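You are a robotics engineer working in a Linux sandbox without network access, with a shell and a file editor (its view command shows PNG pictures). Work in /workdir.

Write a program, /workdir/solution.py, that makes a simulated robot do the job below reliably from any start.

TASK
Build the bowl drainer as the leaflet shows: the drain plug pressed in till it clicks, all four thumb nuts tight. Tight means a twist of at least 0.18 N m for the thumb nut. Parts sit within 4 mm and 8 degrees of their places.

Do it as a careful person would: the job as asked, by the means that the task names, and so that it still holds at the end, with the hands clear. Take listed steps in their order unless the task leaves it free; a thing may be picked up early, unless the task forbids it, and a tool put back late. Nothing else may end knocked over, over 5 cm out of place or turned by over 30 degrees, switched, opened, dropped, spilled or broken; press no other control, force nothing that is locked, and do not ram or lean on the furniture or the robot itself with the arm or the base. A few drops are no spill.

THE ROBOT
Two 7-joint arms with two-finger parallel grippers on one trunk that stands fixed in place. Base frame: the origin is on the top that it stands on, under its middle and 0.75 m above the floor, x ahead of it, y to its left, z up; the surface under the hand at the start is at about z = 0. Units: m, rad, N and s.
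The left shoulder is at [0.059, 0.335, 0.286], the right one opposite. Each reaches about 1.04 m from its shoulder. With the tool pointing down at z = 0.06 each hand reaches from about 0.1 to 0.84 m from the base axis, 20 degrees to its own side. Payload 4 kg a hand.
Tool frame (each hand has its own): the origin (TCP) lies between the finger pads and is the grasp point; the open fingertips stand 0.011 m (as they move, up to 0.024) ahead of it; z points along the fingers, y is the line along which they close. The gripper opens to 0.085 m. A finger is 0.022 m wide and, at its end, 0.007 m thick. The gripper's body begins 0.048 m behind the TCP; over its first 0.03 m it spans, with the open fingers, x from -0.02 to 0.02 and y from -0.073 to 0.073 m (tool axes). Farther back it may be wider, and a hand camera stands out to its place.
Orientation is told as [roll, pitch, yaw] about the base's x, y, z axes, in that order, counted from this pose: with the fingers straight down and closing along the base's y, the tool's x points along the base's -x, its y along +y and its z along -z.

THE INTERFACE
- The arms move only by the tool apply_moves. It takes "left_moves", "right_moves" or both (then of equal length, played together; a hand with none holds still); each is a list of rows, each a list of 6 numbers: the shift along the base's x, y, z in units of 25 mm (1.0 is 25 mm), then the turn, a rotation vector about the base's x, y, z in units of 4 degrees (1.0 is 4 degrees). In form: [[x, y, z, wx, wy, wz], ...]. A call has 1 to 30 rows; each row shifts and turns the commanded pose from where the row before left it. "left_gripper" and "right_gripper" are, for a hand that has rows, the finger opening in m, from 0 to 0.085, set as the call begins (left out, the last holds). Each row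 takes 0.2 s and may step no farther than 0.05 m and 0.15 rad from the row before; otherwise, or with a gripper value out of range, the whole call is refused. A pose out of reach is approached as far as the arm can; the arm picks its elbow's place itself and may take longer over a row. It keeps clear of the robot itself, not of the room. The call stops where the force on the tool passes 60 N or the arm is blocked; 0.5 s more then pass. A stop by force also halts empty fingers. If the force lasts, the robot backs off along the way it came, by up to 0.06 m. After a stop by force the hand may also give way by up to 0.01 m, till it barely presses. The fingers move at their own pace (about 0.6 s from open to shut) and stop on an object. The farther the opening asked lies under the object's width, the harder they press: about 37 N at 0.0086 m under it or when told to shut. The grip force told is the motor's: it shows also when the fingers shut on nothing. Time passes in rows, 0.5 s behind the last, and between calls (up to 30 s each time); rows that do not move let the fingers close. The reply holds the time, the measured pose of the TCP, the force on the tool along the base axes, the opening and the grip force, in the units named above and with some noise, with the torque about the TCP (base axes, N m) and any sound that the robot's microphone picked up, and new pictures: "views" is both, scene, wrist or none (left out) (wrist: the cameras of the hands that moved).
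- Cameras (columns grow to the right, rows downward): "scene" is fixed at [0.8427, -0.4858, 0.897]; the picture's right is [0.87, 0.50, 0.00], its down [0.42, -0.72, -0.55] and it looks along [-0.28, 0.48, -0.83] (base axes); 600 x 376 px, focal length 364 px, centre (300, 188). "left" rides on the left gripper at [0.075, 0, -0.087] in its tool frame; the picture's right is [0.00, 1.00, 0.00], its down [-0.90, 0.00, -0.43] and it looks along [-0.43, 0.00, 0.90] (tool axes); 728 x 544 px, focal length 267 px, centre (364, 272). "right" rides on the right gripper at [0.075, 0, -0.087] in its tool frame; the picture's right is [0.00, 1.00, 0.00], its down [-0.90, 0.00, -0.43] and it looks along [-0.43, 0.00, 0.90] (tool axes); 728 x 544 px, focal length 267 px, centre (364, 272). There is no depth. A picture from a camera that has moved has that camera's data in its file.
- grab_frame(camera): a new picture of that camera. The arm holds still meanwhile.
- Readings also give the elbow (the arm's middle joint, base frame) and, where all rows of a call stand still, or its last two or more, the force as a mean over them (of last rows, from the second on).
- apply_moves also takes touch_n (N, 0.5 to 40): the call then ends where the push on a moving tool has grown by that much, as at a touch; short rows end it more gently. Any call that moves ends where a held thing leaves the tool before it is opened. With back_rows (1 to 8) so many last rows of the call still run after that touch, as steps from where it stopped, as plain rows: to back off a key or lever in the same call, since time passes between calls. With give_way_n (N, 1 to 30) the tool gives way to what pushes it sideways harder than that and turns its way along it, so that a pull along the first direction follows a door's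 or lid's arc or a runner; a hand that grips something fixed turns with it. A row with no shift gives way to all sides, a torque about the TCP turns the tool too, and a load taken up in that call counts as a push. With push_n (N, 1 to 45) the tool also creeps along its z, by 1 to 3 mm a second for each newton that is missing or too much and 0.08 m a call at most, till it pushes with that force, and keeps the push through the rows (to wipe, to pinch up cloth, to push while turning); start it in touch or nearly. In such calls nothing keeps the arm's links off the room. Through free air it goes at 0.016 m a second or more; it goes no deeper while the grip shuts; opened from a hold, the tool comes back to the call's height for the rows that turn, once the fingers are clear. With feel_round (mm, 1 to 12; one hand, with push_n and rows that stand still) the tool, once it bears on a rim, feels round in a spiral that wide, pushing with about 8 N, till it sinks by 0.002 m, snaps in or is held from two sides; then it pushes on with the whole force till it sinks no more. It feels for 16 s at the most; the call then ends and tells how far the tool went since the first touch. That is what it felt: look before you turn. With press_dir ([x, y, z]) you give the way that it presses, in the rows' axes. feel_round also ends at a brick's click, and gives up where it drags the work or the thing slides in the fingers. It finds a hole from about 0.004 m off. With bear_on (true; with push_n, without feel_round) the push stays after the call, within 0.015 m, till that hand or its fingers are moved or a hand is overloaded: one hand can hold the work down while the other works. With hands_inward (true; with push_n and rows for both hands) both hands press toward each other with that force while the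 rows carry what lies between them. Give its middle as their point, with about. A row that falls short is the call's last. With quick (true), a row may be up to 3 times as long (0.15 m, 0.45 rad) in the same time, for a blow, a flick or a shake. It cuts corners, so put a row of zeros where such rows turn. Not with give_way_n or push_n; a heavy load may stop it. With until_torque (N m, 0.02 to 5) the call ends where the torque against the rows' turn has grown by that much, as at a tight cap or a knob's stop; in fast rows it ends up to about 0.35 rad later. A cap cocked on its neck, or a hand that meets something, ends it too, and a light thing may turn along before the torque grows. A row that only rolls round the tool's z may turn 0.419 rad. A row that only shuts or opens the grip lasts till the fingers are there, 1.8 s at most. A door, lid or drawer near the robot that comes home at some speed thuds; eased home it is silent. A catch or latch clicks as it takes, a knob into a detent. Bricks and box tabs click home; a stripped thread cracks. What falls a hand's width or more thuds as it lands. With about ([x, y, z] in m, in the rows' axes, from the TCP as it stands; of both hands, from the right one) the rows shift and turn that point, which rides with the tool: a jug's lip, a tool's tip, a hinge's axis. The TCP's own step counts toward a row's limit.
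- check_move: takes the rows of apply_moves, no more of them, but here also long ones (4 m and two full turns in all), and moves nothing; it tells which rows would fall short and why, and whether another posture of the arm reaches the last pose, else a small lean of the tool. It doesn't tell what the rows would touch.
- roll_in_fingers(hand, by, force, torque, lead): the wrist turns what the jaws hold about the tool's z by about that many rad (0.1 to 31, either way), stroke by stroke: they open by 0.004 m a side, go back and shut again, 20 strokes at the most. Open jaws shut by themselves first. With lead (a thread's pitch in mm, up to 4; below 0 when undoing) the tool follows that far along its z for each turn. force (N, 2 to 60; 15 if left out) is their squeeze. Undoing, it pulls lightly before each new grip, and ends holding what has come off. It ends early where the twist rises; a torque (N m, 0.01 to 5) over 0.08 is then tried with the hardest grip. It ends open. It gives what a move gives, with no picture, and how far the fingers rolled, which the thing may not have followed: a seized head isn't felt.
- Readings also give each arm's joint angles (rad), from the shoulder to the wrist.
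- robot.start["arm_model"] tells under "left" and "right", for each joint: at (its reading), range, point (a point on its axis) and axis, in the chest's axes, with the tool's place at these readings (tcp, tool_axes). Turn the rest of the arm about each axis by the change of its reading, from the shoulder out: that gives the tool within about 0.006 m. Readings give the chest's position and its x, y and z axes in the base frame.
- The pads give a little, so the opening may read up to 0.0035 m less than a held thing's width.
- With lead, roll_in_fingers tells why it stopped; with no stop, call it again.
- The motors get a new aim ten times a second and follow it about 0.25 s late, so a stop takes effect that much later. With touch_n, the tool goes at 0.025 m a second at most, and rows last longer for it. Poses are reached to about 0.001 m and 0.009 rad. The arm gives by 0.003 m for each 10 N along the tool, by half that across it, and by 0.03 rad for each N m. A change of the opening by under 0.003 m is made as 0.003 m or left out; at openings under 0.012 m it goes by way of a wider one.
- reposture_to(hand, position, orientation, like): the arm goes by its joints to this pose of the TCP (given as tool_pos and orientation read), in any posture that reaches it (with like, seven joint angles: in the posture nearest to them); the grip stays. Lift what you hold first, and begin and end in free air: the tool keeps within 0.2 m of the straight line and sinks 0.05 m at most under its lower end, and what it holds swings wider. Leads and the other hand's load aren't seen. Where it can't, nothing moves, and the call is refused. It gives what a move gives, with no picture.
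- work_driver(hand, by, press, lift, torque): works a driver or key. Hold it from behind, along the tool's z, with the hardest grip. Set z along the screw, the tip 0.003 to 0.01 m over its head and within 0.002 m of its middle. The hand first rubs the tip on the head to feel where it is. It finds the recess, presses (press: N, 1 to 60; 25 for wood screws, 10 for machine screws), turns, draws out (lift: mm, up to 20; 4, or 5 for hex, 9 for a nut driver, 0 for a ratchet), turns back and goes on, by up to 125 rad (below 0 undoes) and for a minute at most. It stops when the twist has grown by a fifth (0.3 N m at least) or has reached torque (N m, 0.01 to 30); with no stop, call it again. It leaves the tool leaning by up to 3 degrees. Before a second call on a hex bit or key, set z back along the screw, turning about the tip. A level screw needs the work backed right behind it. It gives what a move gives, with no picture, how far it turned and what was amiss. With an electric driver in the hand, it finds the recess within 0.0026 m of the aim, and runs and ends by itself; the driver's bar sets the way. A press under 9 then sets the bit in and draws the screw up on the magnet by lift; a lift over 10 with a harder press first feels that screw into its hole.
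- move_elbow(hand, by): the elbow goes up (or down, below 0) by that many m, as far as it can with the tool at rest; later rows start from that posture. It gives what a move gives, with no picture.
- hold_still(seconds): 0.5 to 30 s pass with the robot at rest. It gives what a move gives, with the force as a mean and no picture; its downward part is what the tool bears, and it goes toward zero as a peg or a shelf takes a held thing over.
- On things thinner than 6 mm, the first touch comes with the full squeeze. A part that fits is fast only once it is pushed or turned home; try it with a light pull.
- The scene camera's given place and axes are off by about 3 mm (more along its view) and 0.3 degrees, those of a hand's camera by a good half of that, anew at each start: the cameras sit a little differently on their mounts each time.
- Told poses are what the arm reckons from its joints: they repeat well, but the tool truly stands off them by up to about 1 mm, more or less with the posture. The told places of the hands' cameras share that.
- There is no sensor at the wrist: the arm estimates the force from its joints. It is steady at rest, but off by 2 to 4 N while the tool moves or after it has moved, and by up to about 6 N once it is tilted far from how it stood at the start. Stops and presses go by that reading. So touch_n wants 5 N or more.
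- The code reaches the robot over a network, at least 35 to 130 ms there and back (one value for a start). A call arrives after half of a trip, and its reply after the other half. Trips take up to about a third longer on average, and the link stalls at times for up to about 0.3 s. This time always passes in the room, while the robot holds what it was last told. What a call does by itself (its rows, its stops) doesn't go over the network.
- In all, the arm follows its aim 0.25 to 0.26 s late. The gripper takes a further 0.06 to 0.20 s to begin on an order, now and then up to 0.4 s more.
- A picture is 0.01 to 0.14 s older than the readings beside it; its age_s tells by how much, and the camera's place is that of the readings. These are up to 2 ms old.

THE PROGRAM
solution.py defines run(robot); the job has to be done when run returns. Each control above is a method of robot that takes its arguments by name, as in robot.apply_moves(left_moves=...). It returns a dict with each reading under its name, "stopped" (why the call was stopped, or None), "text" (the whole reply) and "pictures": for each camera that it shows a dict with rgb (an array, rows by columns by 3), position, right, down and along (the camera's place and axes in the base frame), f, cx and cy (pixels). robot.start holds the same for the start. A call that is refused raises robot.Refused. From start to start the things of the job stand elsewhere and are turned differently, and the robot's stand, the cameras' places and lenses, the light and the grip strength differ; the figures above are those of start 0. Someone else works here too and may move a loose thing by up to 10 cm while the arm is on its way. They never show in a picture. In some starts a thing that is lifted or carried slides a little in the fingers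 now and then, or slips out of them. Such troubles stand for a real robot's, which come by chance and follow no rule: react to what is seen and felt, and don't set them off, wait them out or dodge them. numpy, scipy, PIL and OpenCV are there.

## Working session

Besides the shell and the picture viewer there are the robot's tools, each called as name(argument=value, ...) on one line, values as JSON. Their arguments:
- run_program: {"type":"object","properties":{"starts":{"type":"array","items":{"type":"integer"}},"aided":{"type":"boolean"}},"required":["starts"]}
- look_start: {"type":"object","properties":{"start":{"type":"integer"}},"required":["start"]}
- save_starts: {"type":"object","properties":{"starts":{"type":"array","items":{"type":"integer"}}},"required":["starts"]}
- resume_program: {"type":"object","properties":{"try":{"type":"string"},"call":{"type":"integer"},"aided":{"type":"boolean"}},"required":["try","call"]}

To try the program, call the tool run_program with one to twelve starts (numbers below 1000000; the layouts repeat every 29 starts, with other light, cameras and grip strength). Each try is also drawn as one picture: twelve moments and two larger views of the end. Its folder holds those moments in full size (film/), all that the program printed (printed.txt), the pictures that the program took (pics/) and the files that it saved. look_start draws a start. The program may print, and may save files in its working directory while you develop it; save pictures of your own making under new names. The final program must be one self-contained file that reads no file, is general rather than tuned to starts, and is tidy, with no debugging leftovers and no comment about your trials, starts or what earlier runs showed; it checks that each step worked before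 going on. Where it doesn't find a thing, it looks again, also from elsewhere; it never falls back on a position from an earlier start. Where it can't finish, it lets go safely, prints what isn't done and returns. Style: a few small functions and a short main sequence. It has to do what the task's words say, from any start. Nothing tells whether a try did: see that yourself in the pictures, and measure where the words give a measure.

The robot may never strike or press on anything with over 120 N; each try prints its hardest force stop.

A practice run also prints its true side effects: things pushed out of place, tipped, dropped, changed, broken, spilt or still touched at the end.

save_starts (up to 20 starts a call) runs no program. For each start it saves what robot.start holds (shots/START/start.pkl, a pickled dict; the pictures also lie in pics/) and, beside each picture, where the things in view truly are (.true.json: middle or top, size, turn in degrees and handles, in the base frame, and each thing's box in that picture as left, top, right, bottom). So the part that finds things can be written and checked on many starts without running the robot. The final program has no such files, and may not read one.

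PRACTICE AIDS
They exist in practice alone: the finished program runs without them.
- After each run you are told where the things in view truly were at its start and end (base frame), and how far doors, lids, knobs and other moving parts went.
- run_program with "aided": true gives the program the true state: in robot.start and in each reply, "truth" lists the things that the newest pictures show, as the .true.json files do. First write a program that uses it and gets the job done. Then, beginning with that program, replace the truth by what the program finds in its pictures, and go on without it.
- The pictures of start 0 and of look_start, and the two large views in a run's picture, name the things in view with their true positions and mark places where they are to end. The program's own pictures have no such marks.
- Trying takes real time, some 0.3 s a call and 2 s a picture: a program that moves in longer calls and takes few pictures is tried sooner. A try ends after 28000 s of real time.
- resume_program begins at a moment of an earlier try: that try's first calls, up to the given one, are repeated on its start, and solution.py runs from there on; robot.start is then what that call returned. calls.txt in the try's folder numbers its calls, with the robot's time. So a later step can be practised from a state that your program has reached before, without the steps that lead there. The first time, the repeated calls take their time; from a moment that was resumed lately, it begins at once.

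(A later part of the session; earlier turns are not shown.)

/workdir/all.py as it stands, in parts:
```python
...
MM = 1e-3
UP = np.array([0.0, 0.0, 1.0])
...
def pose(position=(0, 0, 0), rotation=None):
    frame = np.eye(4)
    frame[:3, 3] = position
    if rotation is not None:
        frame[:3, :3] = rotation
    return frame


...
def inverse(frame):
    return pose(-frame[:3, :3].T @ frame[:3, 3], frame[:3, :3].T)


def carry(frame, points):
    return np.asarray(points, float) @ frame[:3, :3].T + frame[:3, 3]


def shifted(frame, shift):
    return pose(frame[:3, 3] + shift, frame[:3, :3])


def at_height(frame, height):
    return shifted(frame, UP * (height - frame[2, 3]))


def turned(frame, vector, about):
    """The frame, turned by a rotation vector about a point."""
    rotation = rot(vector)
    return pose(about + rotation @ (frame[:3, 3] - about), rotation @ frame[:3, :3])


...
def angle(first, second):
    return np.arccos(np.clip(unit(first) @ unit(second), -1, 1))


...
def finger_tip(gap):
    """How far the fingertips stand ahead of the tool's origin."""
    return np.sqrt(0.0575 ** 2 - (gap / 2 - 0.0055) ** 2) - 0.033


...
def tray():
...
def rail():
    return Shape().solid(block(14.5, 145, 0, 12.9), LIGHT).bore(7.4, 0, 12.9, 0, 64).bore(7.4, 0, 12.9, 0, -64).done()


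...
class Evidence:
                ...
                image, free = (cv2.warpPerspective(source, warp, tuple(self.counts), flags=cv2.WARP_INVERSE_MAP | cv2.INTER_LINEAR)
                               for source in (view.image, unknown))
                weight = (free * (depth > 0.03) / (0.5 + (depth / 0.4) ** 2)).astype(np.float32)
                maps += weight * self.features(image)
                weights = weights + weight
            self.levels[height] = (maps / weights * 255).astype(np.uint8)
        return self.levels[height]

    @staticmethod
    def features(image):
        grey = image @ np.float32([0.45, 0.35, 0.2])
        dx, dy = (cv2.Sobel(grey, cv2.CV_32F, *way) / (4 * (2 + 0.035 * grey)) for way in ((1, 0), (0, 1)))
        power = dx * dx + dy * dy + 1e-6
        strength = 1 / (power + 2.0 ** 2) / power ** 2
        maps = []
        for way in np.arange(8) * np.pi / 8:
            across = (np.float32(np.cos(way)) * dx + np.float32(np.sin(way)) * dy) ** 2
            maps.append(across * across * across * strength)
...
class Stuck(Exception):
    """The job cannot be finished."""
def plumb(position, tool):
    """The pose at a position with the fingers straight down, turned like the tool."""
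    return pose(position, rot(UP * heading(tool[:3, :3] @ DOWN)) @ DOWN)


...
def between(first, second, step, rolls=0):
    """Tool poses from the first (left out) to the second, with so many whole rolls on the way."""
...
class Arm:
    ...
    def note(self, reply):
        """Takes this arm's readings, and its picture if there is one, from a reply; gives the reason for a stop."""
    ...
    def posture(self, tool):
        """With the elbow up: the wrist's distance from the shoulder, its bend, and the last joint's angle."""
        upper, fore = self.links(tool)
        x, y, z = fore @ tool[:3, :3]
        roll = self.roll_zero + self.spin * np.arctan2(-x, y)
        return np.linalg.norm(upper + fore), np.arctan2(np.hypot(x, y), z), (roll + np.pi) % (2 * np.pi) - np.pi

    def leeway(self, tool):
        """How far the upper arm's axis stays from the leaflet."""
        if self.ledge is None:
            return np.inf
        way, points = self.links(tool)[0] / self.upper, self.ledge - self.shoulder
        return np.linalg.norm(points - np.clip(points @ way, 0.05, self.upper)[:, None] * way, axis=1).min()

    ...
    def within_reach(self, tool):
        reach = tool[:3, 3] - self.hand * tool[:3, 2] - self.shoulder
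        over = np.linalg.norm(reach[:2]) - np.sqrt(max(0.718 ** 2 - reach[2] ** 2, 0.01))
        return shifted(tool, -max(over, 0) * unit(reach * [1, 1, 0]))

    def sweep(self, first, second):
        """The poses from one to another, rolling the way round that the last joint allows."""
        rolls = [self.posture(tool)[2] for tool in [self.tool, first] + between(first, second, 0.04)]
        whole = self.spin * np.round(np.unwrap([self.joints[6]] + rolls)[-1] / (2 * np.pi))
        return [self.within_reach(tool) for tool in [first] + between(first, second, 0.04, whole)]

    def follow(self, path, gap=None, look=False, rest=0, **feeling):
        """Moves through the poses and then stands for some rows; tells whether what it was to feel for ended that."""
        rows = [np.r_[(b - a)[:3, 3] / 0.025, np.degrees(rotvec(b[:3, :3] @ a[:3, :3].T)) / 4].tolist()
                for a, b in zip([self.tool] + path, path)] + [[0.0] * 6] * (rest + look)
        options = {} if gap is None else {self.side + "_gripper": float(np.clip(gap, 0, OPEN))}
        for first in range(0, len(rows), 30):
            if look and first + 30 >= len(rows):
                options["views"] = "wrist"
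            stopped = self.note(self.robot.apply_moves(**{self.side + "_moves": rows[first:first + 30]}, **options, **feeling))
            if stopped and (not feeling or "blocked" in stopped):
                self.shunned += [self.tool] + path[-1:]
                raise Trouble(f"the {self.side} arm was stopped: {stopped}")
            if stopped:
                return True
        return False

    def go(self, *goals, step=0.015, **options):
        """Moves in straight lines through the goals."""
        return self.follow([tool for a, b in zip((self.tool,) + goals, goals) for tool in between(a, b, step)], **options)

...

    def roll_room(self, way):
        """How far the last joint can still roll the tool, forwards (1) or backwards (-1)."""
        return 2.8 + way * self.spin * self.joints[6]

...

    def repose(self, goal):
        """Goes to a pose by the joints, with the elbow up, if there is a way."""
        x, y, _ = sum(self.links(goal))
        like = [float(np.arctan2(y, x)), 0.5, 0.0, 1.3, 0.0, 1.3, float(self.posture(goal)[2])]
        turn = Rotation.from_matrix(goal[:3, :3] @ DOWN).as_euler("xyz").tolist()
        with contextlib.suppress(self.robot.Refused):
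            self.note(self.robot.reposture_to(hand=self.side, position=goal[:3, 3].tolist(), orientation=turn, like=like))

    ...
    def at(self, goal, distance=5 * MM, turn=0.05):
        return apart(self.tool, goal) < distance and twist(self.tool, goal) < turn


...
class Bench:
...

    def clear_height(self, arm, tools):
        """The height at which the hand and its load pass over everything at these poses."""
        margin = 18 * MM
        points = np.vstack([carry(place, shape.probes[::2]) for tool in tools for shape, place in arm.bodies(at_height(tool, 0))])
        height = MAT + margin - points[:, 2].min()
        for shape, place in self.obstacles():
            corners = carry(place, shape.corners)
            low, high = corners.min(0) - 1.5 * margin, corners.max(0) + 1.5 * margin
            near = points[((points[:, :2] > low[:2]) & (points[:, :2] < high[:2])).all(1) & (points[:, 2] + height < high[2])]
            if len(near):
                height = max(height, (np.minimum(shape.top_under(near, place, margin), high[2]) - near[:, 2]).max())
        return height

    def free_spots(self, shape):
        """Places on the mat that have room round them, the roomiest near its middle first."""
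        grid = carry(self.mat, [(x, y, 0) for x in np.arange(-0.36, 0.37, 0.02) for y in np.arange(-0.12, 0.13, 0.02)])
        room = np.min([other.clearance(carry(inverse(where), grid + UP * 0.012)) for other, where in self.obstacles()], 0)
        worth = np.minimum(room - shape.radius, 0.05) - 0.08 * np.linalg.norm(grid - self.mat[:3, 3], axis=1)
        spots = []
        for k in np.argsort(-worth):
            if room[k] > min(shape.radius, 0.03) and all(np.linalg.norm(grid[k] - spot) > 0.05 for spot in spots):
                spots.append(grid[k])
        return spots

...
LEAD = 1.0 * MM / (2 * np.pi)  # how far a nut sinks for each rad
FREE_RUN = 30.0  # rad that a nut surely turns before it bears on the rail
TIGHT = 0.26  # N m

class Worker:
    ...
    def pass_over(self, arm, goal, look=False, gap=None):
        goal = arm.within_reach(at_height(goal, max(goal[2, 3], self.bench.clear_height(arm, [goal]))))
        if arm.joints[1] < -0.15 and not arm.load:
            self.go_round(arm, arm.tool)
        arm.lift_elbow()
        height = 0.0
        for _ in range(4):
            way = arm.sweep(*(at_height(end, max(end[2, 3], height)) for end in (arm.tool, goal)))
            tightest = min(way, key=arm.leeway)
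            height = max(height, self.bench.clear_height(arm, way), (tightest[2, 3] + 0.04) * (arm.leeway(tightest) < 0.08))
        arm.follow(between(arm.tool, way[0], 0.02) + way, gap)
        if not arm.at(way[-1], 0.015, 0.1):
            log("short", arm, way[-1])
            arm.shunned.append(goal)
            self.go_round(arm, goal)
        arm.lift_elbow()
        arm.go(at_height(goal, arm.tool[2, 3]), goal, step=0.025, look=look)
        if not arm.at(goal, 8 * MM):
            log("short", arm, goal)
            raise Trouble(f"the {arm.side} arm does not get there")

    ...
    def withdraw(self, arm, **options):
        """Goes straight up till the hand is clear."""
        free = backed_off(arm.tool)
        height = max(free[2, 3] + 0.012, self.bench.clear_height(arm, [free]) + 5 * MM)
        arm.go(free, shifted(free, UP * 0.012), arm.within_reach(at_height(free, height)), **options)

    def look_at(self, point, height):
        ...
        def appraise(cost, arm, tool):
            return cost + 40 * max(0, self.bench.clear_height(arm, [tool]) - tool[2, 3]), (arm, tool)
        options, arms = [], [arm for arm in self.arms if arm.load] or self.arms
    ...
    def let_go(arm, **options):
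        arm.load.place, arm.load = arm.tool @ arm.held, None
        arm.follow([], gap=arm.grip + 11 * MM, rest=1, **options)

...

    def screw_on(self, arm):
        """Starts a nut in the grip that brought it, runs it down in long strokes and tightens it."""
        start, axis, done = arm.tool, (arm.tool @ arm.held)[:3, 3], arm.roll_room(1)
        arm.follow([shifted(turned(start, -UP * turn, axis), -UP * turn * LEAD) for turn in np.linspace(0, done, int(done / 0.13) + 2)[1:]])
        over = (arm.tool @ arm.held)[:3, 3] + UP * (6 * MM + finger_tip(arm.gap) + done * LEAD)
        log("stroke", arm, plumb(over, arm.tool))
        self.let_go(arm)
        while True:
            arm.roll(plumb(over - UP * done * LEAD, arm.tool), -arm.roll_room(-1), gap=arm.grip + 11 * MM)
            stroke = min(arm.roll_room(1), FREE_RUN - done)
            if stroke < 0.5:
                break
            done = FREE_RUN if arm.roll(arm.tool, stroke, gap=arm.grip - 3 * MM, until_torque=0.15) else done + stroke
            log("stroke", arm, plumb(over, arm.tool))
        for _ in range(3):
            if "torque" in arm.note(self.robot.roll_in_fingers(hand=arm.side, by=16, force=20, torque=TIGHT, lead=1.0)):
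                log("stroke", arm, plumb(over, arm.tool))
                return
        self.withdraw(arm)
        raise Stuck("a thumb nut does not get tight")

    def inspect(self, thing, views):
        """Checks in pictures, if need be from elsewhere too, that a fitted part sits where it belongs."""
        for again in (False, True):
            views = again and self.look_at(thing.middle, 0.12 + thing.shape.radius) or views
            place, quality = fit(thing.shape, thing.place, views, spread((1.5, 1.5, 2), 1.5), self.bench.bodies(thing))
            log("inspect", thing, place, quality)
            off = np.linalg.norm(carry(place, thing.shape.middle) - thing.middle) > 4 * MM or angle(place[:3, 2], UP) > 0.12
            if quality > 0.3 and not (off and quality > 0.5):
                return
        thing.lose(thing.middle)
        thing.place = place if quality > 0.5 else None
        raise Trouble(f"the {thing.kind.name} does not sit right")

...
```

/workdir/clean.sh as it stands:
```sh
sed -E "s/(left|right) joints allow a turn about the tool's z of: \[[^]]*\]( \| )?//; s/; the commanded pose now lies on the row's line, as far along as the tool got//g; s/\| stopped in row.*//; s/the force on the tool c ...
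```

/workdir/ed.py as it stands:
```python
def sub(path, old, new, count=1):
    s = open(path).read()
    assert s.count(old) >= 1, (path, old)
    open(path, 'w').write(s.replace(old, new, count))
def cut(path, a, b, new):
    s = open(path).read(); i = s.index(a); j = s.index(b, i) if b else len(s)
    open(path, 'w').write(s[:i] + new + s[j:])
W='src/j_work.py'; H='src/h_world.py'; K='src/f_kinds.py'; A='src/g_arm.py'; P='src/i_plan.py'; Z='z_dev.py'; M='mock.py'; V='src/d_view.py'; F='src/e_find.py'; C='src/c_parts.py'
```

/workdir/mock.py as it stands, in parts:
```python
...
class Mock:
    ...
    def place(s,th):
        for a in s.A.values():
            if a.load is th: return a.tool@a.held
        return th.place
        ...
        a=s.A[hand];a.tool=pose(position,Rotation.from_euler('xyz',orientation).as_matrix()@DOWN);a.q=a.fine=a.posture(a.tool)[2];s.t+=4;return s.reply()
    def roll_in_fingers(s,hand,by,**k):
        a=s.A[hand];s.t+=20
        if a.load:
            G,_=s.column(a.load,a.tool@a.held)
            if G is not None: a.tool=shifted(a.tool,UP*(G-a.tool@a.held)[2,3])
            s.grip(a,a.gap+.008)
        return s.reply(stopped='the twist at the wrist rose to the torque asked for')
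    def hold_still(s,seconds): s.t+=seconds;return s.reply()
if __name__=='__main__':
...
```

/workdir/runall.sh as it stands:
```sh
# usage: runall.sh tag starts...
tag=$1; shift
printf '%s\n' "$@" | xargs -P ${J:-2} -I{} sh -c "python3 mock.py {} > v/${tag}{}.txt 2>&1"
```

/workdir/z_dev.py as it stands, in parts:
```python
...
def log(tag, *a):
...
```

```bash
cd /workdir; sh clean.sh runs/008_start7/printed.txt | grep -n "thumb nut" | head; sh clean.sh runs/008_start7/printed.txt | awk '/===== thumb nut/{f=1} f' | cut -c1-420 | head -70
```

```text
33:   find thumb nut [(0.72, [482, 381, 14], 0), (0.77, [678, 351, 14], 0), (0.81, [594, 327, 13], 0), (0.57, [671, 444, 13], 64), (0.71, [671, 445, 12], 40), (0.71, [671, 445, 12], 40)]
50:   found thumb nut [671.4 444.8  11.8] err [-1.6 -1.2  0.8] tilt 40/42
51:   found thumb nut [481.7 380.6  13.6] err [-112.3   53.6   -0.4] tilt 0/0
52:   found thumb nut [677.6 351.4  14.3] err [83.6 24.4  0.3] tilt 0/0
53:   found thumb nut [593.8 326.7  13.5] err [-0.2 -0.3 -0.5] tilt 0/0
381:===== thumb nut real 1567 call 218
382:   plan thumb nut 0.31 left 
387:   relocate thumb nut q0.74 d[ 1.1  0.8 -0.4] r[ 0.  -0.1 -0.3] err [84.7 25.2 -0.1] tilt 0/0
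413:   inspect thumb nut q0.62 d[-0.5  0.5 -0.6] r[-1.3  0.6  4.5] err [ -66.9 -258.2  150.7] tilt 1/0
414:===== thumb nut real 2244 call 239
===== thumb nut real 1567 call 218
   plan thumb nut 0.31 left 
#219 t552.8 [0.6+9.3s] {right: 25}   @ p[407, -616, 360] q[-0.34, 0.35, 0.54, 1.3, -0.18, 1.54, -2.28] sw-13 lee165
#220 t553.8 [0.0+1.5s] {right: 2}   @ p[407, -615, 360] q[-0.33, 0.35, 0.54, 1.3, -0.17, 1.54, -2.29] sw-13 lee165
#221 t559.5 [0.1+8.4s] {left: 25, g: 0.085}   @ p[679, 351, 65] q[-0.1, 0.97, -0.16, 1.11, 0.16, 1.08, -0.02] sw-9 lee171
#222 t560.6 [0.0+14.8s] {left: 3 V}   @ p[677, 351, 49] q[-0.11, 0.99, -0.16, 1.14, 0.15, 1.03, -0.02] sw-9 lee171
   relocate thumb nut q0.74 d[ 1.1  0.8 -0.4] r[ 0.  -0.1 -0.3] err [84.7 25.2 -0.1] tilt 0/0
#223 t562.7 [0.8+4.4s] {left: 1, g: 0.04}   @ p[679, 352, 49] q[-0.11, 0.99, -0.16, 1.13, 0.15, 1.03, -0.02] sw-9 lee171
#224 t564.1 [0.0+2.3s] {left: 4, touch_n: 9}   @ p[678, 352, 35] q[-0.11, 1.0, -0.16, 1.14, 0.16, 1.0, -0.01] sw-9 lee171
#225 t565.3 [0.0+3.8s] {left: 1, g: 0.0162}   @ p[678, 352, 35] q[-0.11, 1.0, -0.16, 1.14, 0.16, 1.0, -0.01] sw-9 lee171
#226 t569.8 [0.2+13.3s] {left: 19}   @ p[528, 67, 214] q[0.34, 0.64, -0.32, 1.3, 0.2, 1.24, -0.26] sw-13 lee162
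#227 t571.0 [0.0+5.7s] {left: 3 V}   @ p[528, 67, 214] q[0.34, 0.64, -0.32, 1.3, 0.2, 1.24, -0.26] sw-13 lee162
   load q0.79 d[-0.1 -0.   0. ] r[ 0.3  0.1 -0. ] err [ -65.3 -260.3  178.4] tilt 0/0
   tray drip tray q0.73 d[-0.1 -0.1 -0.4] r[ 0.  -0.1 -0.1] err [-0.5 -0.5  0. ] tilt 0/0
#228 t572.1 [0.2+2.4s] {left: 2}   @ p[528, 67, 200] q[0.33, 0.65, -0.32, 1.32, 0.2, 1.2, -0.26] sw-13 lee162
#229 t574.2 [0.0+7.5s] {left: 7, touch_n: 7} stopped in row 7 (left hand): TOUCH  @ p[528, 67, 192] q[0.33, 0.66, -0.32, 1.34, 0.2, 1.18, -0.26] sw-13 lee162
   lowered d[0.1 0.2 5.2] r[-0.2 -0.   0.2] F [ 1.  -1.8  0.8] M [ 300.   50. -110.] gap 25.6 j7 -0.26
#230 t575.8 [0.0+6.4s] {left: 5, push_n: 6}   @ p[528, 67, 192] q[0.33, 0.65, -0.32, 1.34, 0.2, 1.17, -0.26] sw-13 lee162
   pressed d[-0.1  0.1  5.1] r[-0.3 -0.2  0.2] F [ 0.2 -1.8  6.3] M [ 360.  -50. -130.] gap 25.6 j7 -0.26
#231 t581.2 [0.0+30.6s] {left: 24}   @ p[529, 66, 191] q[0.02, 0.86, -1.03, 1.32, 0.74, 1.35, 2.42] sw-45 lee162
   stroke d[ 0.1 -0.3 -1.1] r[ 0.3 -0.6  0. ] F [ 0.5 -0.3  5.8] M [180. 250. 120.] gap 25.6 j7 2.42
#232 t582.8 [0.0+5.7s] {left: 1, g: 0.0366}   @ p[529, 66, 191] q[0.02, 0.86, -1.03, 1.32, 0.74, 1.35, 2.42] sw-45 lee161
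#233 t588.2 [0.0+9.9s] {left: 15, g: 0.0366}   @ p[529, 66, 189] q[1.13, 0.97, 1.38, 1.37, -0.94, 1.53, -1.59] sw61 lee161
#234 t590.3 [0.0+9.9s] {left: 13, g: 0.0226, until_torque: 0.15} stopped in row 5 (left hand): the torque grew by the amount asked  @ p[529, 68, 189] q[1.0, 0.78, 0.94, 1.36, -0.62, 1.32, -1.17] sw37 lee161
   stroke d[-0.3  1.6 -3.5] r[0.3 0.4 0. ] F [ 0.5 -2.4 -0.2] M [330.  60. 120.] gap 25.6 j7 -1.17
#235 t593.1 [0.0+7.4s] {left: 6, g: 0.0366}   @ p[529, 65, 188] q[1.14, 1.03, 1.47, 1.38, -1.02, 1.58, -2.56] sw67 lee161
#236 t655.3 [0.0+174.3s] roll_ {hand: left, by: 16, force: 20, torque: 0.26, lead: 1.0}  fingers rolled: 16.005 | strokes: 6 @ p[528, 68, 186] q[0.51, 0.63, 0.01, 1.36, -0.02, 1.14, 0.18] sw-0 lee162
#237 t718.1 [0.0+252.7s] roll_ {hand: left, by: 16, force: 20, torque: 0.26, lead: 1.0}  fingers rolled: 15.882 | strokes: 6 @ p[528, 70, 184] q[0.04, 0.81, -0.91, 1.35, 0.64, 1.28, 3.02] sw-38 lee162
#238 t745.0 [0.0+88.3s] roll_ {hand: left, by: 16, force: 20, torque: 0.26, lead: 1.0} the twist at the wrist rose to the torque asked for fingers rolled: 2.356 | strokes: 3 | stopped: the twist at the wrist rose to the torque asked for @ p[528, 69, 185] q[0.16, 0.73, -0.64, 1.35, 0.43, 1.21, 1.99] sw-26 lee162
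   stroke d[-0.6  3.3 -7.4] r[-0.3  0.   0. ] F [-0.5 -1.3 -1.6] M [ 220. -110.  -30.] gap 39.2 j7 1.99
#239 t746.4 [0.0+16.0s] {left: 4 V}   @ p[528, 69, 197] q[0.16, 0.71, -0.65, 1.33, 0.43, 1.23, 2.0] sw-26 lee162
   tray drip tray q0.75 d[-0.5  1.1 -0.1] r[ 0.  -0.   0.1] err [-0.1 -0.4 -0.1] tilt 0/0
   inspect thumb nut q0.62 d[-0.5  0.5 -0.6] r[-1.3  0.6  4.5] err [ -66.9 -258.2  150.7] tilt 1/0
===== thumb nut real 2244 call 239
   plan thumb nut 0.03 left 
#240 t748.4 [0.5+3.8s] move_ {hand: left, by: 0.0303}   @ p[528, 69, 197] q[0.31, 0.65, -0.34, 1.34, 0.22, 1.19, 2.15] sw-14 lee162
#241 t754.1 [0.1+6.9s] {left: 25, g: 0.085}   @ p[595, 327, 203] q[0.27, 0.64, 0.47, 1.34, -0.3, 1.23, -0.17] sw16 lee175
#242 t755.2 [0.0+1.2s] move_ {hand: left, by: 0.0175}   @ p[595, 326, 203] q[0.2, 0.63, 0.35, 1.34, -0.22, 1.21, -0.22] sw12 lee175
#243 t757.6 [0.0+4.9s] {left: 9 V}   @ p[594, 328, 47] q[0.17, 0.83, 0.29, 1.52, -0.29, 0.84, -0.17] sw11 lee172
   relocate thumb nut q0.81 d[0.6 0.1 0.5] r[-0.  -0.1  0.7] err [ 0.3 -0.2 -0. ] tilt 0/0
#244 t759.8 [1.6+4.3s] {left: 1, g: 0.04}   @ p[594, 327, 47] q[0.18, 0.82, 0.29, 1.54, -0.29, 0.82, -0.18] sw11 lee172
#245 t761.2 [0.0+2.8s] {left: 4, touch_n: 9}   @ p[595, 327, 36] q[0.18, 0.85, 0.29, 1.53, -0.29, 0.81, -0.18] sw12 lee171
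#246 t762.4 [0.0+2.6s] {left: 1, g: 0.0162}   @ p[595, 326, 36] q[0.17, 0.85, 0.28, 1.52, -0.29, 0.81, -0.18] sw11 lee171
#247 t766.8 [0.1+8.6s] {left: 19}   @ p[399, 68, 214] q[0.72, 0.38, 0.09, 1.71, -0.03, 1.06, -0.23] sw1 lee169
#248 t768.0 [0.0+6.0s] {left: 3 V}   @ p[400, 69, 215] q[0.72, 0.38, 0.09, 1.69, -0.04, 1.08, -0.22] sw1 lee169
   load q0.79 d[-0.4  0.1  0. ] r[-0.1  0.2  0.1] err [-0.3 -0.2 -0.6] tilt 0/1
   tray drip tray q0.75 d[0.3 0.1 0. ] r[-0.  0. -0.] err [ 0.2 -0.3 -0.1] tilt 0/0
#249 t769.2 [0.2+3.5s] {left: 2}   @ p[400, 69, 202] q[0.71, 0.4, 0.09, 1.72, -0.04, 1.04, -0.22] sw1 lee169
#250 t771.0 [0.0+8.0s] {left: 7, touch_n: 7} stopped in row 6 (left hand): TOUCH  @ p[401, 69, 193] q[0.71, 0.41, 0.09, 1.73, -0.04, 1.02, -0.22] sw1 lee168
   lowered d[0.7 0.2 5.3] r[0.  0.1 0.1] F [-0.6 -1.9  0.1] M [ 190. -180.  110.] gap 25.6 j7 -0.21
#251 t772.6 [0.0+7.8s] {left: 5, push_n: 6}   @ p[401, 68, 193] q[0.71, 0.41, 0.09, 1.73, -0.04, 1.01, -0.22] sw1 lee168
   pressed d[ 0.8 -0.   5.2] r[-0.  -0.1  0.1] F [-0.8 -1.7  5.6] M [ 330. -140.  120.] gap 25.6 j7 -0.22
#252 t778.0 [0.0+25.6s] {left: 24}   @ p[400, 68, 193] q[0.2, 0.48, -0.65, 1.74, 0.34, 1.03, 2.43] sw-19 lee169
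   stroke d[-0.7  0.1 -0.2] r[-0.2 -0.6 -0. ] F [-1.  -1.7  5.2] M [310. -30. -40.] gap 25.6 j7 2.43
#253 t779.4 [0.0+3.0s] {left: 1, g: 0.0366}   @ p[400, 68, 193] q[0.2, 0.48, -0.65, 1.74, 0.34, 1.03, 2.43] sw-19 lee169
#254 t784.6 [0.0+6.9s] {left: 15, g: 0.0366}   @ p[400, 69, 190] q[1.5, 0.92, 1.6, 1.78, -0.93, 1.47, -1.56] sw64 lee168
#255 t789.0 [0.0+22.0s] {left: 13, g: 0.0226, until_torque: 0.15}   @ p[401, 69, 190] q[-0.12, 1.02, -1.6, 1.73, 1.03, 1.51, 0.95] sw-70 lee168
   stroke d[ 0.8  1.1 -3.1] r[-0.6 -0.3  0. ] F [-1.2 -0.6 -0.6] M [ 420. -270.  -80.] gap 25.6 j7 0.95
#256 t793.0 [0.0+6.7s] {left: 12, g: 0.0366}   @ p[399, 67, 191] q[1.45, 0.7, 1.3, 1.77, -0.71, 1.25, -1.16] sw44 lee168
#257 t795.9 [0.0+15.9s] {left: 12, g: 0.0226, until_torque: 0.15} stopped in row 9 (left hand): the torque grew by the amount asked  @ p[400, 68, 191] q[0.39, 0.44, -0.38, 1.74, 0.19, 1.0, 0.14] sw-11 lee168
   stroke d[-0.7  0.2 -2. ] r[ 0.2 -0.  -0. ] F [-1.3 -1.2 -0.7] M [ 380.  -70. -100.] gap 25.6 j7 0.14
#258 t799.7 [0.0+9.6s] {left: 10, g: 0.0366}   @ p[400, 68, 188] q[1.5, 0.9, 1.57, 1.78, -0.91, 1.44, -1.73] sw62 lee168
#259 t863.0 [0.0+195.0s] roll_ {hand: left, by: 16, force: 20, torque: 0.26, lead: 1.0}  fingers rolled: 16.005 | strokes: 6 @ p[399, 68, 185] q[0.52, 0.42, -0.18, 1.75, 0.07, 0.98, 0.75] sw-5 lee168
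#260 t928.9 [0.0+209.3s] roll_ {hand: left, by: 16, force: 20, torque: 0.26, lead: 1.0} the twist at the wrist rose to the torque asked for fingers rolled: 12.619 | strokes: 7 | stopped: the twist at the wrist rose to the torque asked for @ p[400, 70, 184] q[0.24, 0.48, -0.56, 1.74, 0.27, 1.0, 0.87] sw-16 lee168
   stroke d[-0.2  1.9 -8.8] r[-1.1  0.9 -0. ] F [-0.1 -1.   0.2] M [230. -80. -90.] gap 37.9 j7 0.87
#261 t930.3 [0.0+6.4s] {left: 4 V}   @ p[400, 70, 205] q[0.23, 0.45, -0.57, 1.71, 0.25, 1.06, 0.88] sw-16 lee169
   tray drip tray q0.73 d[-0.1 -0.4 -0.1] r[-0.  -0.   0.1] err [-0.9 -0.7 -0.2] tilt 0/0
   inspect thumb nut q0.57 d[ 0.  -0.3 -0.1] r[-1.2 -0.1  2.1] err [-0.5 -0.8  0.3] tilt 1/0
===== thumb nut real 2807 call 261
   plan thumb nut 0.12 left 
```

```bash
cd /workdir; grep -h "roll_" runs/006*/printed.txt runs/007*/printed.txt runs/008*/printed.txt | cut -c1-600
```

```text
#203 t604.6 [0.0+202.8s] roll_ {'hand': 'left', 'by': 15.7, 'force': 20, 'torque': 0.27, 'lead': 1.0}  hardest press of base, trunk or arm so far: 69 N | stops so far: 5 | fingers rolled: 15.708 | strokes: 6
#204 t676.4 [0.0+191.4s] roll_ {'hand': 'left', 'by': 15.7, 'force': 20, 'torque': 0.27, 'lead': 1.0}  hardest press of base, trunk or arm so far: 69 N | stops so far: 5 | fingers rolled: 15.708 | strokes: 6
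#220 t771.3 [0.0+185.7s] roll_ {'hand': 'left', 'by': 15.7, 'force': 20, 'torque': 0.27, 'lead': 1.0}  hardest press of base, trunk or arm so far: 69 N | stops so far: 5 | fingers rolled: 15.708 | strokes: 6
#221 t830.6 [0.0+145.0s] roll_ {'hand': 'left', 'by': 15.7, 'force': 20, 'torque': 0.27, 'lead': 1.0}  hardest press of base, trunk or arm so far: 69 N | stops so far: 5 | fingers rolled: 13.439 | strokes: 5
#222 t884.0 [0.0+149.6s] roll_ {'hand': 'left', 'by': 15.7, 'force': 20, 'torque': 0.27, 'lead': 1.0} the twist at the wrist rose to the torque asked for hardest press of base, trunk or arm so far: 69 N | stops so far: 5 | fingers rolled: 8.762 | strokes: 5 | stopped: the twist at the wrist rose to the torque asked for
#235 t975.9 [0.0+171.3s] roll_ {'hand': 'left', 'by': 15.7, 'force': 20, 'torque': 0.27, 'lead': 1.0}  hardest press of base, trunk or arm so far: 69 N | stops so far: 5 | fingers rolled: 15.533 | strokes: 6
#257 t1104.6 [0.0+192.7s] roll_ {'hand': 'left', 'by': 15.7, 'force': 20, 'torque': 0.27, 'lead': 1.0}  hardest press of base, trunk or arm so far: 69 N | stops so far: 5 | fingers rolled: 15.708 | strokes: 6
#167 t552.9 [0.0+279.4s] roll_ {'hand': 'right', 'by': 15.7, 'force': 20, 'torque': 0.27, 'lead': 1.0}  fingers rolled: 15.708 | strokes: 6
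#179 t643.4 [0.0+151.8s] roll_ {'hand': 'right', 'by': 15.7, 'force': 20, 'torque': 0.27, 'lead': 1.0}  fingers rolled: 15.708 | strokes: 6
#191 t733.6 [0.0+172.7s] roll_ {'hand': 'right', 'by': 15.7, 'force': 20, 'torque': 0.27, 'lead': 1.0}  fingers rolled: 15.708 | strokes: 6
#217 t871.5 [0.0+124.4s] roll_ {'hand': 'right', 'by': 15.7, 'force': 20, 'torque': 0.27, 'lead': 1.0}  fingers rolled: 15.708 | strokes: 6
#218 t931.3 [0.0+133.1s] roll_ {'hand': 'right', 'by': 15.7, 'force': 20, 'torque': 0.27, 'lead': 1.0}  fingers rolled: 12.566 | strokes: 5
#219 t995.0 [0.0+153.6s] roll_ {'hand': 'right', 'by': 15.7, 'force': 20, 'torque': 0.27, 'lead': 1.0} the twist at the wrist rose to the torque asked for fingers rolled: 9.652 | strokes: 6 | stopped: the twist at the wrist rose to the torque asked for
#231 t643.6 [0.0+232.2s] roll_ {'hand': 'right', 'by': 16, 'force': 20, 'torque': 0.26, 'lead': 1.0}  fingers rolled: 16.005 | strokes: 6 @ p[447, -161, 185] q[0.21, 0.43, -0.29, 1.76, 0.14, 0.99, -0.35] sw8 lee184
#232 t699.6 [0.0+212.2s] roll_ {'hand': 'right', 'by': 16, 'force': 20, 'torque': 0.26, 'lead': 1.0} the twist at the wrist rose to the torque asked for fingers rolled: 10.175 | strokes: 6 | stopped: the twist at the wrist rose to the torque asked for @ p[448, -161, 185] q[0.89, 0.46, 0.68, 1.78, -0.32, 1.03, -1.09] sw-18 lee184
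#254 t823.8 [0.0+206.5s] roll_ {'hand': 'right', 'by': 16, 'force': 20, 'torque': 0.26, 'lead': 1.0}  fingers rolled: 16.005 | strokes: 6 @ p[538, -70, 185] q[0.4, 0.67, -0.16, 1.31, 0.1, 1.18, -0.45] sw7 lee164
#255 t891.5 [0.0+254.6s] roll_ {'hand': 'right', 'by': 16, 'force': 20, 'torque': 0.26, 'lead': 1.0} the twist at the wrist rose to the torque asked for fingers rolled: 13.963 | strokes: 7 | stopped: the twist at the wrist rose to the torque asked for @ p[539, -70, 184] q[0.52, 0.67, 0.04, 1.31, -0.02, 1.18, -0.82] sw-1 lee164
#299 t1077.1 [0.0+239.6s] roll_ {'hand': 'right', 'by': 16, 'force': 20, 'torque': 0.26, 'lead': 1.0}  fingers rolled: 16.005 | strokes: 6 @ p[594, -310, 186] q[-0.03, 0.64, -0.13, 1.37, 0.1, 1.14, -0.26] sw5 lee172
#236 t655.3 [0.0+174.3s] roll_ {'hand': 'left', 'by': 16, 'force': 20, 'torque': 0.26, 'lead': 1.0}  fingers rolled: 16.005 | strokes: 6 @ p[528, 68, 186] q[0.51, 0.63, 0.01, 1.36, -0.02, 1.14, 0.18] sw-0 lee162
#237 t718.1 [0.0+252.7s] roll_ {'hand': 'left', 'by': 16, 'force': 20, 'torque': 0.26, 'lead': 1.0}  fingers rolled: 15.882 | strokes: 6 @ p[528, 70, 184] q[0.04, 0.81, -0.91, 1.35, 0.64, 1.28, 3.02] sw-38 lee162
#238 t745.0 [0.0+88.3s] roll_ {'hand': 'left', 'by': 16, 'force': 20, 'torque': 0.26, 'lead': 1.0} the twist at the wrist rose to the torque asked for fingers rolled: 2.356 | strokes: 3 | stopped: the twist at the wrist rose to the torque asked for @ p[528, 69, 185] q[0.16, 0.73, -0.64, 1.35, 0.43, 1.21, 1.99] sw-26 lee162
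#259 t863.0 [0.0+195.0s] roll_ {'hand': 'left', 'by': 16, 'force': 20, 'torque': 0.26, 'lead': 1.0}  fingers rolled: 16.005 | strokes: 6 @ p[399, 68, 185] q[0.52, 0.42, -0.18, 1.75, 0.07, 0.98, 0.75] sw-5 lee168
#260 t928.9 [0.0+209.3s] roll_ {'hand': 'left', 'by': 16, 'force': 20, 'torque': 0.26, 'lead': 1.0} the twist at the wrist rose to the torque asked for fingers rolled: 12.619 | strokes: 7 | stopped: the twist at the wrist rose to the torque asked for @ p[400, 70, 184] q[0.24, 0.48, -0.56, 1.74, 0.27, 1.0, 0.87] sw-16 lee168
#307 t1113.7 [0.0+246.3s] roll_ {'hand': 'left', 'by': 16, 'force': 20, 'torque': 0.26, 'lead': 1.0}  fingers rolled: 16.005 | strokes: 6 @ p[399, -141, 185] q[0.83, 0.76, -0.24, 1.16, 0.16, 1.25, 0.65] sw-11 lee143
```

```bash
cd /workdir; cat > e1.py <<'EOF'
from ed import *
cut(A, "    def sweep(self, first, second):", "    def follow(", '''    def sweep(self, goal, posts):
        """The poses from here to a goal by way of some points, rolling the way round that the last joint allows."""
        corners = np.array([self.tool[:3, 3], *posts, goal[:3, 3]])
        lengths = np.r_[0, np.cumsum(np.linalg.norm(np.diff(corners[:, :2], axis=0), axis=1) + 1e-6)]

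        def poses(rolls):
            turns = [self.tool] + between(self.tool, pose(corners[0] + X * lengths[-1], goal[:3, :3]), 0.04, rolls)
            return [pose([np.interp(length, lengths, line) for line in corners.T], turn[:3, :3])
                    for length, turn in zip(np.linspace(0, lengths[-1], len(turns)), turns)]
        rolls = np.unwrap([self.joints[6]] + [self.posture(tool)[2] for tool in poses(0)])
        return poses(self.spin * np.round(rolls[-1] / (2 * np.pi)))

''')
cut(A, "    def roll_room(self, way):", "    def repose(", '')
cut(W, "        height = 0.0\n        for _ in range(4):", "        if not arm.at(way[-1], 0.015, 0.1):", '''        way = self.way_over(arm, goal)
        arm.follow(between(arm.tool, way[0], 0.02) + [tool for a, b in zip(way, way[1:]) for tool in between(a, b, 0.048)], gap)
''')
sub(W, '''    @staticmethod
    def go_round(''', '''    def way_over(self, arm, goal):
        """The poses from over here to over a goal. A load goes round the tray and no higher than it must, in case it falls."""
        posts = self.bench.detour(arm.tool[:3, 3], goal[:3, 3]) if arm.load else []
        sweep, slope = arm.sweep(goal, posts), 0.07 * bool(arm.load)
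        rows, heights = np.arange(len(sweep)), np.r_[arm.tool[2, 3], np.zeros(len(sweep) - 2), goal[2, 3]]
        for _ in range(5):
            heights = (heights - slope * np.maximum(np.abs(rows - rows[:, None]) - 1, 0)).max(1)
            way = [arm.within_reach(at_height(tool, height)) for tool, height in zip(sweep, heights)]
        return way

    @staticmethod
    def go_round(''')
EOF
sed -n 1,40p t13.py; cat t14.py; cat mont.py; cat dev.py
```

```text
from mock import *
st=14
m=Mock(st);B=m.B
rails=[t for t in B.things if t.kind is RAIL]
for kind,seats in LEAFLET_STEPS[:6]:
    for seat in seats:
        t=B.loose(kind)[0];t.seat=seat;t.place=B.tray.place@seat
rails[1].seat=LEAFLET_STEPS[6][1][0];rails[1].place=B.tray.place@rails[1].seat
t=rails[0]
print(np.round(inverse(B.tray.place)@t.place,3))
a=m.A['right']
for h in RAIL.holds[::5]:
    for tw in RAIL.twins:
        place=t.place@tw;tool=place@h.tool
        ahead = tool[:3, 2] * (finger_tip(h.width) - finger_tip(h.opening))
        hand = [(gripper(round(h.opening / MM)), shifted(tool, ahead)), (WRIST, tool)]
        print('%.1f'%h.cost,round(a.strain(tool),1),round(B.crowding(h,place,[t]),1),'head %.1f'%(B.headroom(hand)/MM),'clear %.1f'%(B.clearance(hand,[t])/MM),B.roofed(hand,[t]))
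seats=B.empty_seats(RAIL,LEAFLET_STEPS[6][1])
for h in RAIL.holds[::5]:
    for tw in RAIL.twins:
        place=B.tray.place@seats[0]@tw;tool=place@h.tool
        h=h._replace(opening=min(h.opening, h.width + 10 * MM))
        ahead = tool[:3, 2] * (finger_tip(h.width) - finger_tip(h.opening))
        hand = [(gripper(round(h.opening / MM)), shifted(tool, ahead)), (WRIST, tool)]
        print('put %.1f'%h.cost,round(a.strain(tool),1),round(B.crowding(h,place,[t]),1),'head %.1f'%(B.headroom(hand)/MM),'clear %.1f'%(B.clearance(hand,[t])/MM),B.roofed(hand,[t]))
import time
for a in m.A.values(): a.shunned=[]
t0=time.time();mv=next_move(B,list(m.A.values()),RAIL,seats);print(time.time()-t0,np.round(mv.hold.tool,3).tolist(),mv.hold[1:])
m=Mock(7);B=m.B
rails=[t for t in B.things if t.kind is RAIL]
for kind,seats in LEAFLET_STEPS[:6]:
    for seat in seats:
        t=B.loose(kind)[0];t.seat=seat;t.place=B.tray.place@seat
rails[0].seat=LEAFLET_STEPS[6][1][0];rails[0].place=B.tray.place@rails[0].seat
seats=B.empty_seats(RAIL,LEAFLET_STEPS[6][1])
t0=time.time();mv=next_move(B,list(m.A.values()),RAIL,seats);print(time.time()-t0,np.round(mv.hold.tool,3).tolist(),mv.hold[1:])
from lib import *
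def crop(v,p,r=32,s=8,g=.6):
    im=cv2.resize((255*(v.image[:,:,::-1].clip(0,255)/255)**g).astype('u1'),None,fx=s,fy=s,interpolation=cv2.INTER_CUBIC)
    x,y=(v.project(np.array(p))[0]*s).astype(int);R=r*s//1
    return cv2.resize(cv2.copyMakeBorder(im,R,R,R,R,cv2.BORDER_CONSTANT)[y:y+2*R,x:x+2*R],(320,320))
if __name__=='__main__':
    run='008_start14'
    P=(.387,.187,.017)
    ims=[crop(run_view(run,n),P,45) for n in('026_right','076_right','078_right')]
    v=run_view(run,'081_right',.028);ims.append(crop(v,carry(v.tool,(0,0,.019)),60))
    v=run_view(run,'084_right',.028);ims.append(crop(v,carry(v.tool,(0,0,.019)),60))
    run='008_start7';names=sorted(f.split('/')[-1][:-4] for f in glob.glob('runs/%s/pics/*_left.png'%run))
    for n in names:
        v=run_view(run,n)
        if np.linalg.norm(v.tool[:3,3]-(.677,.281,.05))<.03 and len(ims)<6: ims.append(crop(v,(.677,.281,.017),45))
    mont(ims,3,'v/o.png')
import sys,cv2,numpy as np
def mont(files,cols,out,scale=1.0):
    ims=[cv2.imread(f) if isinstance(f,str) else f for f in files]
    ims=[cv2.resize(i,None,fx=scale,fy=scale,interpolation=cv2.INTER_AREA if scale<1 else cv2.INTER_CUBIC) for i in ims]
    h=max(i.shape[0] for i in ims);w=max(i.shape[1] for i in ims)
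    rows=(len(ims)+cols-1)//cols
    M=np.zeros((rows*h,cols*w,3),np.uint8)
    for k,i in enumerate(ims):
        r,c=divmod(k,cols);M[r*h:r*h+i.shape[0],c*w:c*w+i.shape[1]]=i
    cv2.imwrite(out,M)
if __name__=='__main__':
    mont(sys.argv[4:],int(sys.argv[2]),sys.argv[1],float(sys.argv[3]))
import json,glob,cv2,numpy as np,pickle
def load_pic(path):
    d=json.load(open(path.replace('.png','.json')))
    d={k:(np.array(v,float) if isinstance(v,list) else v) for k,v in d.items()}
    d['rgb']=cv2.imread(path)[:,:,::-1].copy(); d['path']=path
    return d
def rectify(p,z,x0,x1,y0,y1,res,T=np.eye(4),grid=0.01):
    xs=np.arange(x0,x1,res);ys=np.arange(y1,y0,-res)
    X,Y=np.meshgrid(xs,ys);P=np.stack([X,Y,np.full_like(X,z)],-1)@T[:3,:3].T+T[:3,3]-p['position']
    d=P@p['along'];u=P@p['right']/d*p['f']+p['cx']-.5;v=P@p['down']/d*p['f']+p['cy']-.5
    im=cv2.remap(p['rgb'][:,:,::-1].copy(),u.astype('f4'),v.astype('f4'),cv2.INTER_CUBIC)
    if grid:
        for x in np.arange(np.ceil(x0/grid),x1/grid)*grid:
            c=int(round((x-x0)/res));im[:8,c:c+1]=(0,0,255);cv2.putText(im,'%d'%round(x*1000),(c-8,20),0,0.33,(0,255,255))
        for y in np.arange(np.ceil(y0/grid),y1/grid)*grid:
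            c=int(round((y1-y)/res));im[c:c+1,:8]=(0,0,255);cv2.putText(im,'%d'%round(y*1000),(10,c+4),0,0.33,(0,255,255))
    return im
def truth(st):
    T={}
    for c in ['scene','left','right']:
        for t in json.load(open(f'/workdir/shots/{st}/pics/000_{c}.true.json'))['things']:
            T[(t['name'],tuple(t['centre']))]=t
    return list(T.values())
def start(st): return pickle.load(open(f'/workdir/shots/{st}/start.pkl','rb'))
```

```bash
cd /workdir; for f in runs/00[678]*/printed.txt; do echo $f; grep -nE "Once more|left the tool" $f | cut -c1-230; done
```

```text
runs/006_start0/printed.txt
233:#114 t320.7 [0.1+4.7s] apply {'right_moves': 30} stopped in row 10 (right hand): the held thing left the tool; the commanded pose is now the measured one right joints allow a turn about the tool's z of: [2.094, -5.411] | heard
364:#183 t494.4 [0.1+5.9s] apply {'left_moves': 25, 'views': 'wrist'} stopped in row 6 (left hand): the held thing left the tool; the commanded pose is now the measured one left joints allow a turn about the tool's z of: [2.443, -
417:#212 t692.9 [0.1+6.5s] apply {'left_moves': 21, 'views': 'wrist'} stopped in row 8 (left hand): the held thing left the tool; the commanded pose is now the measured one left joints allow a turn about the tool's z of: [3.491, -
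runs/006_start17/printed.txt
runs/007_start4/printed.txt
127:Once more, as the drain plug does not click.
240:Once more, as the drain plug is not where it was.
292:Once more, as no way to take the drain plug to its place.
364:Once more, as the drain plug is not where it was.
450:Once more, as the drain plug is not where it was.
496:Once more, as the right arm was stopped: stopped in row 3 (right hand): the arm was blocked (upper arm on something outside); the commanded pose is now the measured one.
542:Once more, as the right arm was stopped: stopped in row 3 (right hand): the arm was blocked (upper arm on something outside); the commanded pose is now the measured one.
588:Once more, as the right arm was stopped: stopped in row 3 (right hand): the arm was blocked; the commanded pose is now the measured one.
618:Once more, as it found no way there; nothing moved.
648:Once more, as it found no way there; nothing moved.
694:Once more, as the right arm was stopped: stopped in row 10 (right hand): the arm was blocked (upper arm on something outside); the commanded pose is now the measured one.
runs/007_start6/printed.txt
112:Once more, as the drain plug lies otherwise than it seemed.
120:Once more, as the drain plug lies otherwise than it seemed.
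128:Once more, as the drain plug lies otherwise than it seemed.
134:Once more, as the drain plug lies otherwise than it seemed.
141:Once more, as the drain plug lies otherwise than it seemed.
147:Once more, as the drain plug lies otherwise than it seemed.
153:Once more, as the drain plug lies otherwise than it seemed.
157:Once more, as the right arm was stopped: stopped in row 30 (right hand): the arm was blocked (upper arm on something outside); the commanded pose is now the measured one.
162:Once more, as the drain plug lies otherwise than it seemed.
167:Once more, as the drain plug lies otherwise than it seemed.
175:Once more, as the drain plug lies otherwise than it seemed.
runs/008_start14/printed.txt
392:#209 t521.4 [0.1+6.8s] apply {'right_moves': 21} stopped in row 9 (right hand): the held thing left the tool heard: thud @ p[324, 237, 209] q[1.05, 0.86, -0.21, 0.87, 0.16, 1.42, -0.23] sw11 lee168
393:Once more, as the thumb nut slipped out of the fingers.
441:Once more, as the thumb nut lies otherwise than it seemed.
482:Once more, as the thumb nut lies otherwise than it seemed.
489:Once more, as the thumb nut lies otherwise than it seemed.
runs/008_start7/printed.txt
364:#201 t507.1 [0.1+7.9s] apply {'left_moves': 11} stopped in row 11 (left hand): the held thing left the tool  @ p[617, -22, 60] q[0.69, 1.04, 0.09, 0.98, 0.13, 1.09, 0.08] sw3 lee131
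365:Once more, as the side rail slipped out of the fingers.
474:#268 t947.2 [0.1+13.6s] apply {'left_moves': 25} stopped in row 19 (left hand): the held thing left the tool heard: thud @ p[441, 119, 217] q[0.35, 0.4, -0.22, 1.67, 0.1, 1.09, 0.1] sw-6 lee171
475:Once more, as the thumb nut slipped out of the fingers.
484:Once more, as the thumb nut lies otherwise than it seemed.
490:Once more, as the thumb nut lies otherwise than it seemed.
500:Once more, as the fingers missed the thumb nut.
```

```bash
cd /workdir; cat > e1.py <<'EOF'
from ed import *
cut(A, "    def sweep(self, first, second):", "    def follow(", '''    def sweep(self, goal, posts):
        """The poses from here to a goal by way of some points, rolling the way round that the last joint allows."""
        corners = np.array([self.tool[:3, 3], *posts, goal[:3, 3]])
        lengths = np.r_[0, np.cumsum(np.linalg.norm(np.diff(corners, axis=0), axis=1) + 1e-6)]

        def poses(rolls):
            turns = [self.tool] + between(self.tool, pose(corners[0] + X * lengths[-1], goal[:3, :3]), 0.04, rolls)
            return [pose([np.interp(length, lengths, line) for line in corners.T], turn[:3, :3])
                    for length, turn in zip(np.linspace(0, lengths[-1], len(turns)), turns)]
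        rolls = np.unwrap([self.joints[6]] + [self.posture(tool)[2] for tool in poses(0)])
        return poses(self.spin * np.round(rolls[-1] / (2 * np.pi)))

''')
cut(A, "    def roll_room(self, way):", "    def repose(", '')
cut(W, "        height = 0.0\n        for _ in range(4):", "        if not arm.at(way[-1], 0.015, 0.1):", '''        way = self.way_over(arm, goal)
        arm.follow(between(arm.tool, way[0], 0.02) + [tool for a, b in zip(way, way[1:]) for tool in between(a, b, 0.047)], gap)
''')
sub(W, '''    @staticmethod
    def go_round(''', '''    def way_over(self, arm, goal):
        """The poses from over here to over a goal. A load goes round the tray and stays low, in case it should fall."""
        sweep = arm.sweep(goal, self.bench.detour(arm.tool[:3, 3], goal[:3, 3]) if arm.load else [])
        rows, heights, slope = np.arange(len(sweep)), np.array([tool[2, 3] for tool in sweep]), 0.0
        if arm.load:
            heights[1:-1], slope = min(heights[[0, -1]]) + 0.026, 0.07
        for _ in range(5):
            way = [arm.within_reach(at_height(tool, height)) for tool, height in zip(sweep, heights)]
            needed = [max(self.bench.clear_height(arm, tool), (tool[2, 3] + 0.04) * (arm.leeway(tool) < 0.08)) for tool in way]
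            needed = (needed - slope * np.maximum(np.abs(rows - rows[:, None]) - 1, 0)).max(1)
            if (needed < heights + MM).all():
                break
            heights = np.maximum(heights, needed)
        return way

    @staticmethod
    def go_round(''')
sub(W, "clear_height(arm, [goal])", "clear_height(arm, goal)")
sub(W, "clear_height(arm, [free])", "clear_height(arm, free)")
sub(W, "clear_height(arm, [tool])", "clear_height(arm, tool)")
sub(H, '''    def clear_height(self, arm, tools):
        """The height at which the hand and its load pass over everything at these poses."""''', '''    def clear_height(self, arm, tool):
        """The height at which the hand and its load are over everything at a pose."""''')
sub(H, " for tool in tools for shape, place in arm.bodies", " for shape, place in arm.bodies")
sub(H, '''    def free_spots(self''', '''    def detour(self, start, goal):
        """The points by which to go from a start to a goal with little of the way over the tray or behind it."""
        first, last = carry(inverse(self.tray.place), [start, goal])
        near, far = 0.24 * np.sign([first[0], last[0]])
        posts = [(x, y, first[2]) for x, y in ((near, -0.17), (last[0], -0.17), (far, -0.17), (far, last[1]))]

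        def cost(route):
            x, y, _ = np.vstack([np.linspace(a, b, 30) for a, b in zip((first, *route), (*route, last))]).T
            return np.hypot(np.diff(x), np.diff(y)) @ (1 + 5 * ((np.abs(x) < 0.2) & (y > -0.125)))[1:] + 0.01 * len(route)
        route = min((route for count in range(4) for route in itertools.combinations(posts, count)), key=cost)
        return [carry(self.tray.place, post) for post in route]

    def free_spots(self''')
sub(W, "FREE_RUN = 30.0  # rad that a nut surely turns before it bears on the rail\n", "")
cut(W, "    def screw_on(self, arm):", "    def inspect(", '''    def screw_on(self, arm):
        """Starts a nut in the grip that brought it, then runs it down in the fingers till it is tight on the rail."""
        start, axis, room = arm.tool, (arm.tool @ arm.held)[:3, 3], 2.6 + arm.spin * arm.joints[6]
        turns = np.linspace(0, np.clip(room, 0.1, 2.6), 21)[1:]
        arm.follow([shifted(turned(start, -UP * turn, axis), -UP * turn * LEAD) for turn in turns])
        over, rolled = (arm.tool @ arm.held)[:3, 3] + UP * (6 * MM + finger_tip(arm.gap)), 0.0
        log("stroke", arm, plumb(over, arm.tool))
        self.let_go(arm)
        arm.go(plumb(over, arm.tool))
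        for _ in range(5):
            reply = self.robot.roll_in_fingers(hand=arm.side, by=21, force=20, torque=TIGHT, lead=1.0)
            stopped, rolled = arm.note(reply), rolled + reply.get("fingers rolled", 21)
            log("stroke", arm, plumb(over, arm.tool))
            if "torque" in stopped and rolled > 20:
                return
        self.withdraw(arm)
        raise Stuck("a thumb nut does not get tight")

''')
sub(W, "> 4 * MM or angle(place[:3, 2], UP) > 0.12", "> 6 * MM or angle(place[:3, 2], UP) > 0.12")
EOF
python3 e1.py; cat runs/008_start7/calls.txt | sed -n '236,239p' | cut -c1-400; ls runs/008_start7; grep -n "roll" runs/00[1-5]*/printed.txt | head -20 | cut -c1-500
```

```text
236 655.3 s roll_in_fingers
237 718.1 s roll_in_fingers
238 745.0 s roll_in_fingers
239 746.4 s apply_moves
calls.txt
film
film.png
pics
printed.txt
solution.py
```

```bash
cd /workdir; cat > e2.py <<'EOF'
from ed import *
cut(W, "        over, rolled = (arm.tool", "        self.withdraw(arm)\n        raise Stuck(\"a thumb nut", '''        over = (arm.tool @ arm.held)[:3, 3] + UP * (6 * MM + finger_tip(arm.gap))
        log("stroke", arm, plumb(over, arm.tool))
        self.let_go(arm)
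        arm.go(plumb(over, arm.tool))
        for _ in range(5):
            stopped = arm.note(self.robot.roll_in_fingers(hand=arm.side, by=16, force=20, torque=TIGHT, lead=1.0))
            log("stroke", arm, plumb(over, arm.tool))
            if "torque" in stopped and arm.tool[2, 3] < over[2] - 2.5 * MM:
                return
''')
cut(M, "    def roll_in_fingers(s", "    def hold_still", '''    def roll_in_fingers(s,hand,by,**k):
        a=s.A[hand];s.t+=150;a.tool=shifted(a.tool,-UP*5*MM)
        return s.reply(stopped='the twist at the wrist rose to the torque asked for')
''')
EOF
python3 e2.py; grep -n "def screw" -A22 src_006/j_work.py; nproc; (sh runall.sh a 3 8 > /dev/null 2>&1 &) ; sleep 1
```

```text
2
```

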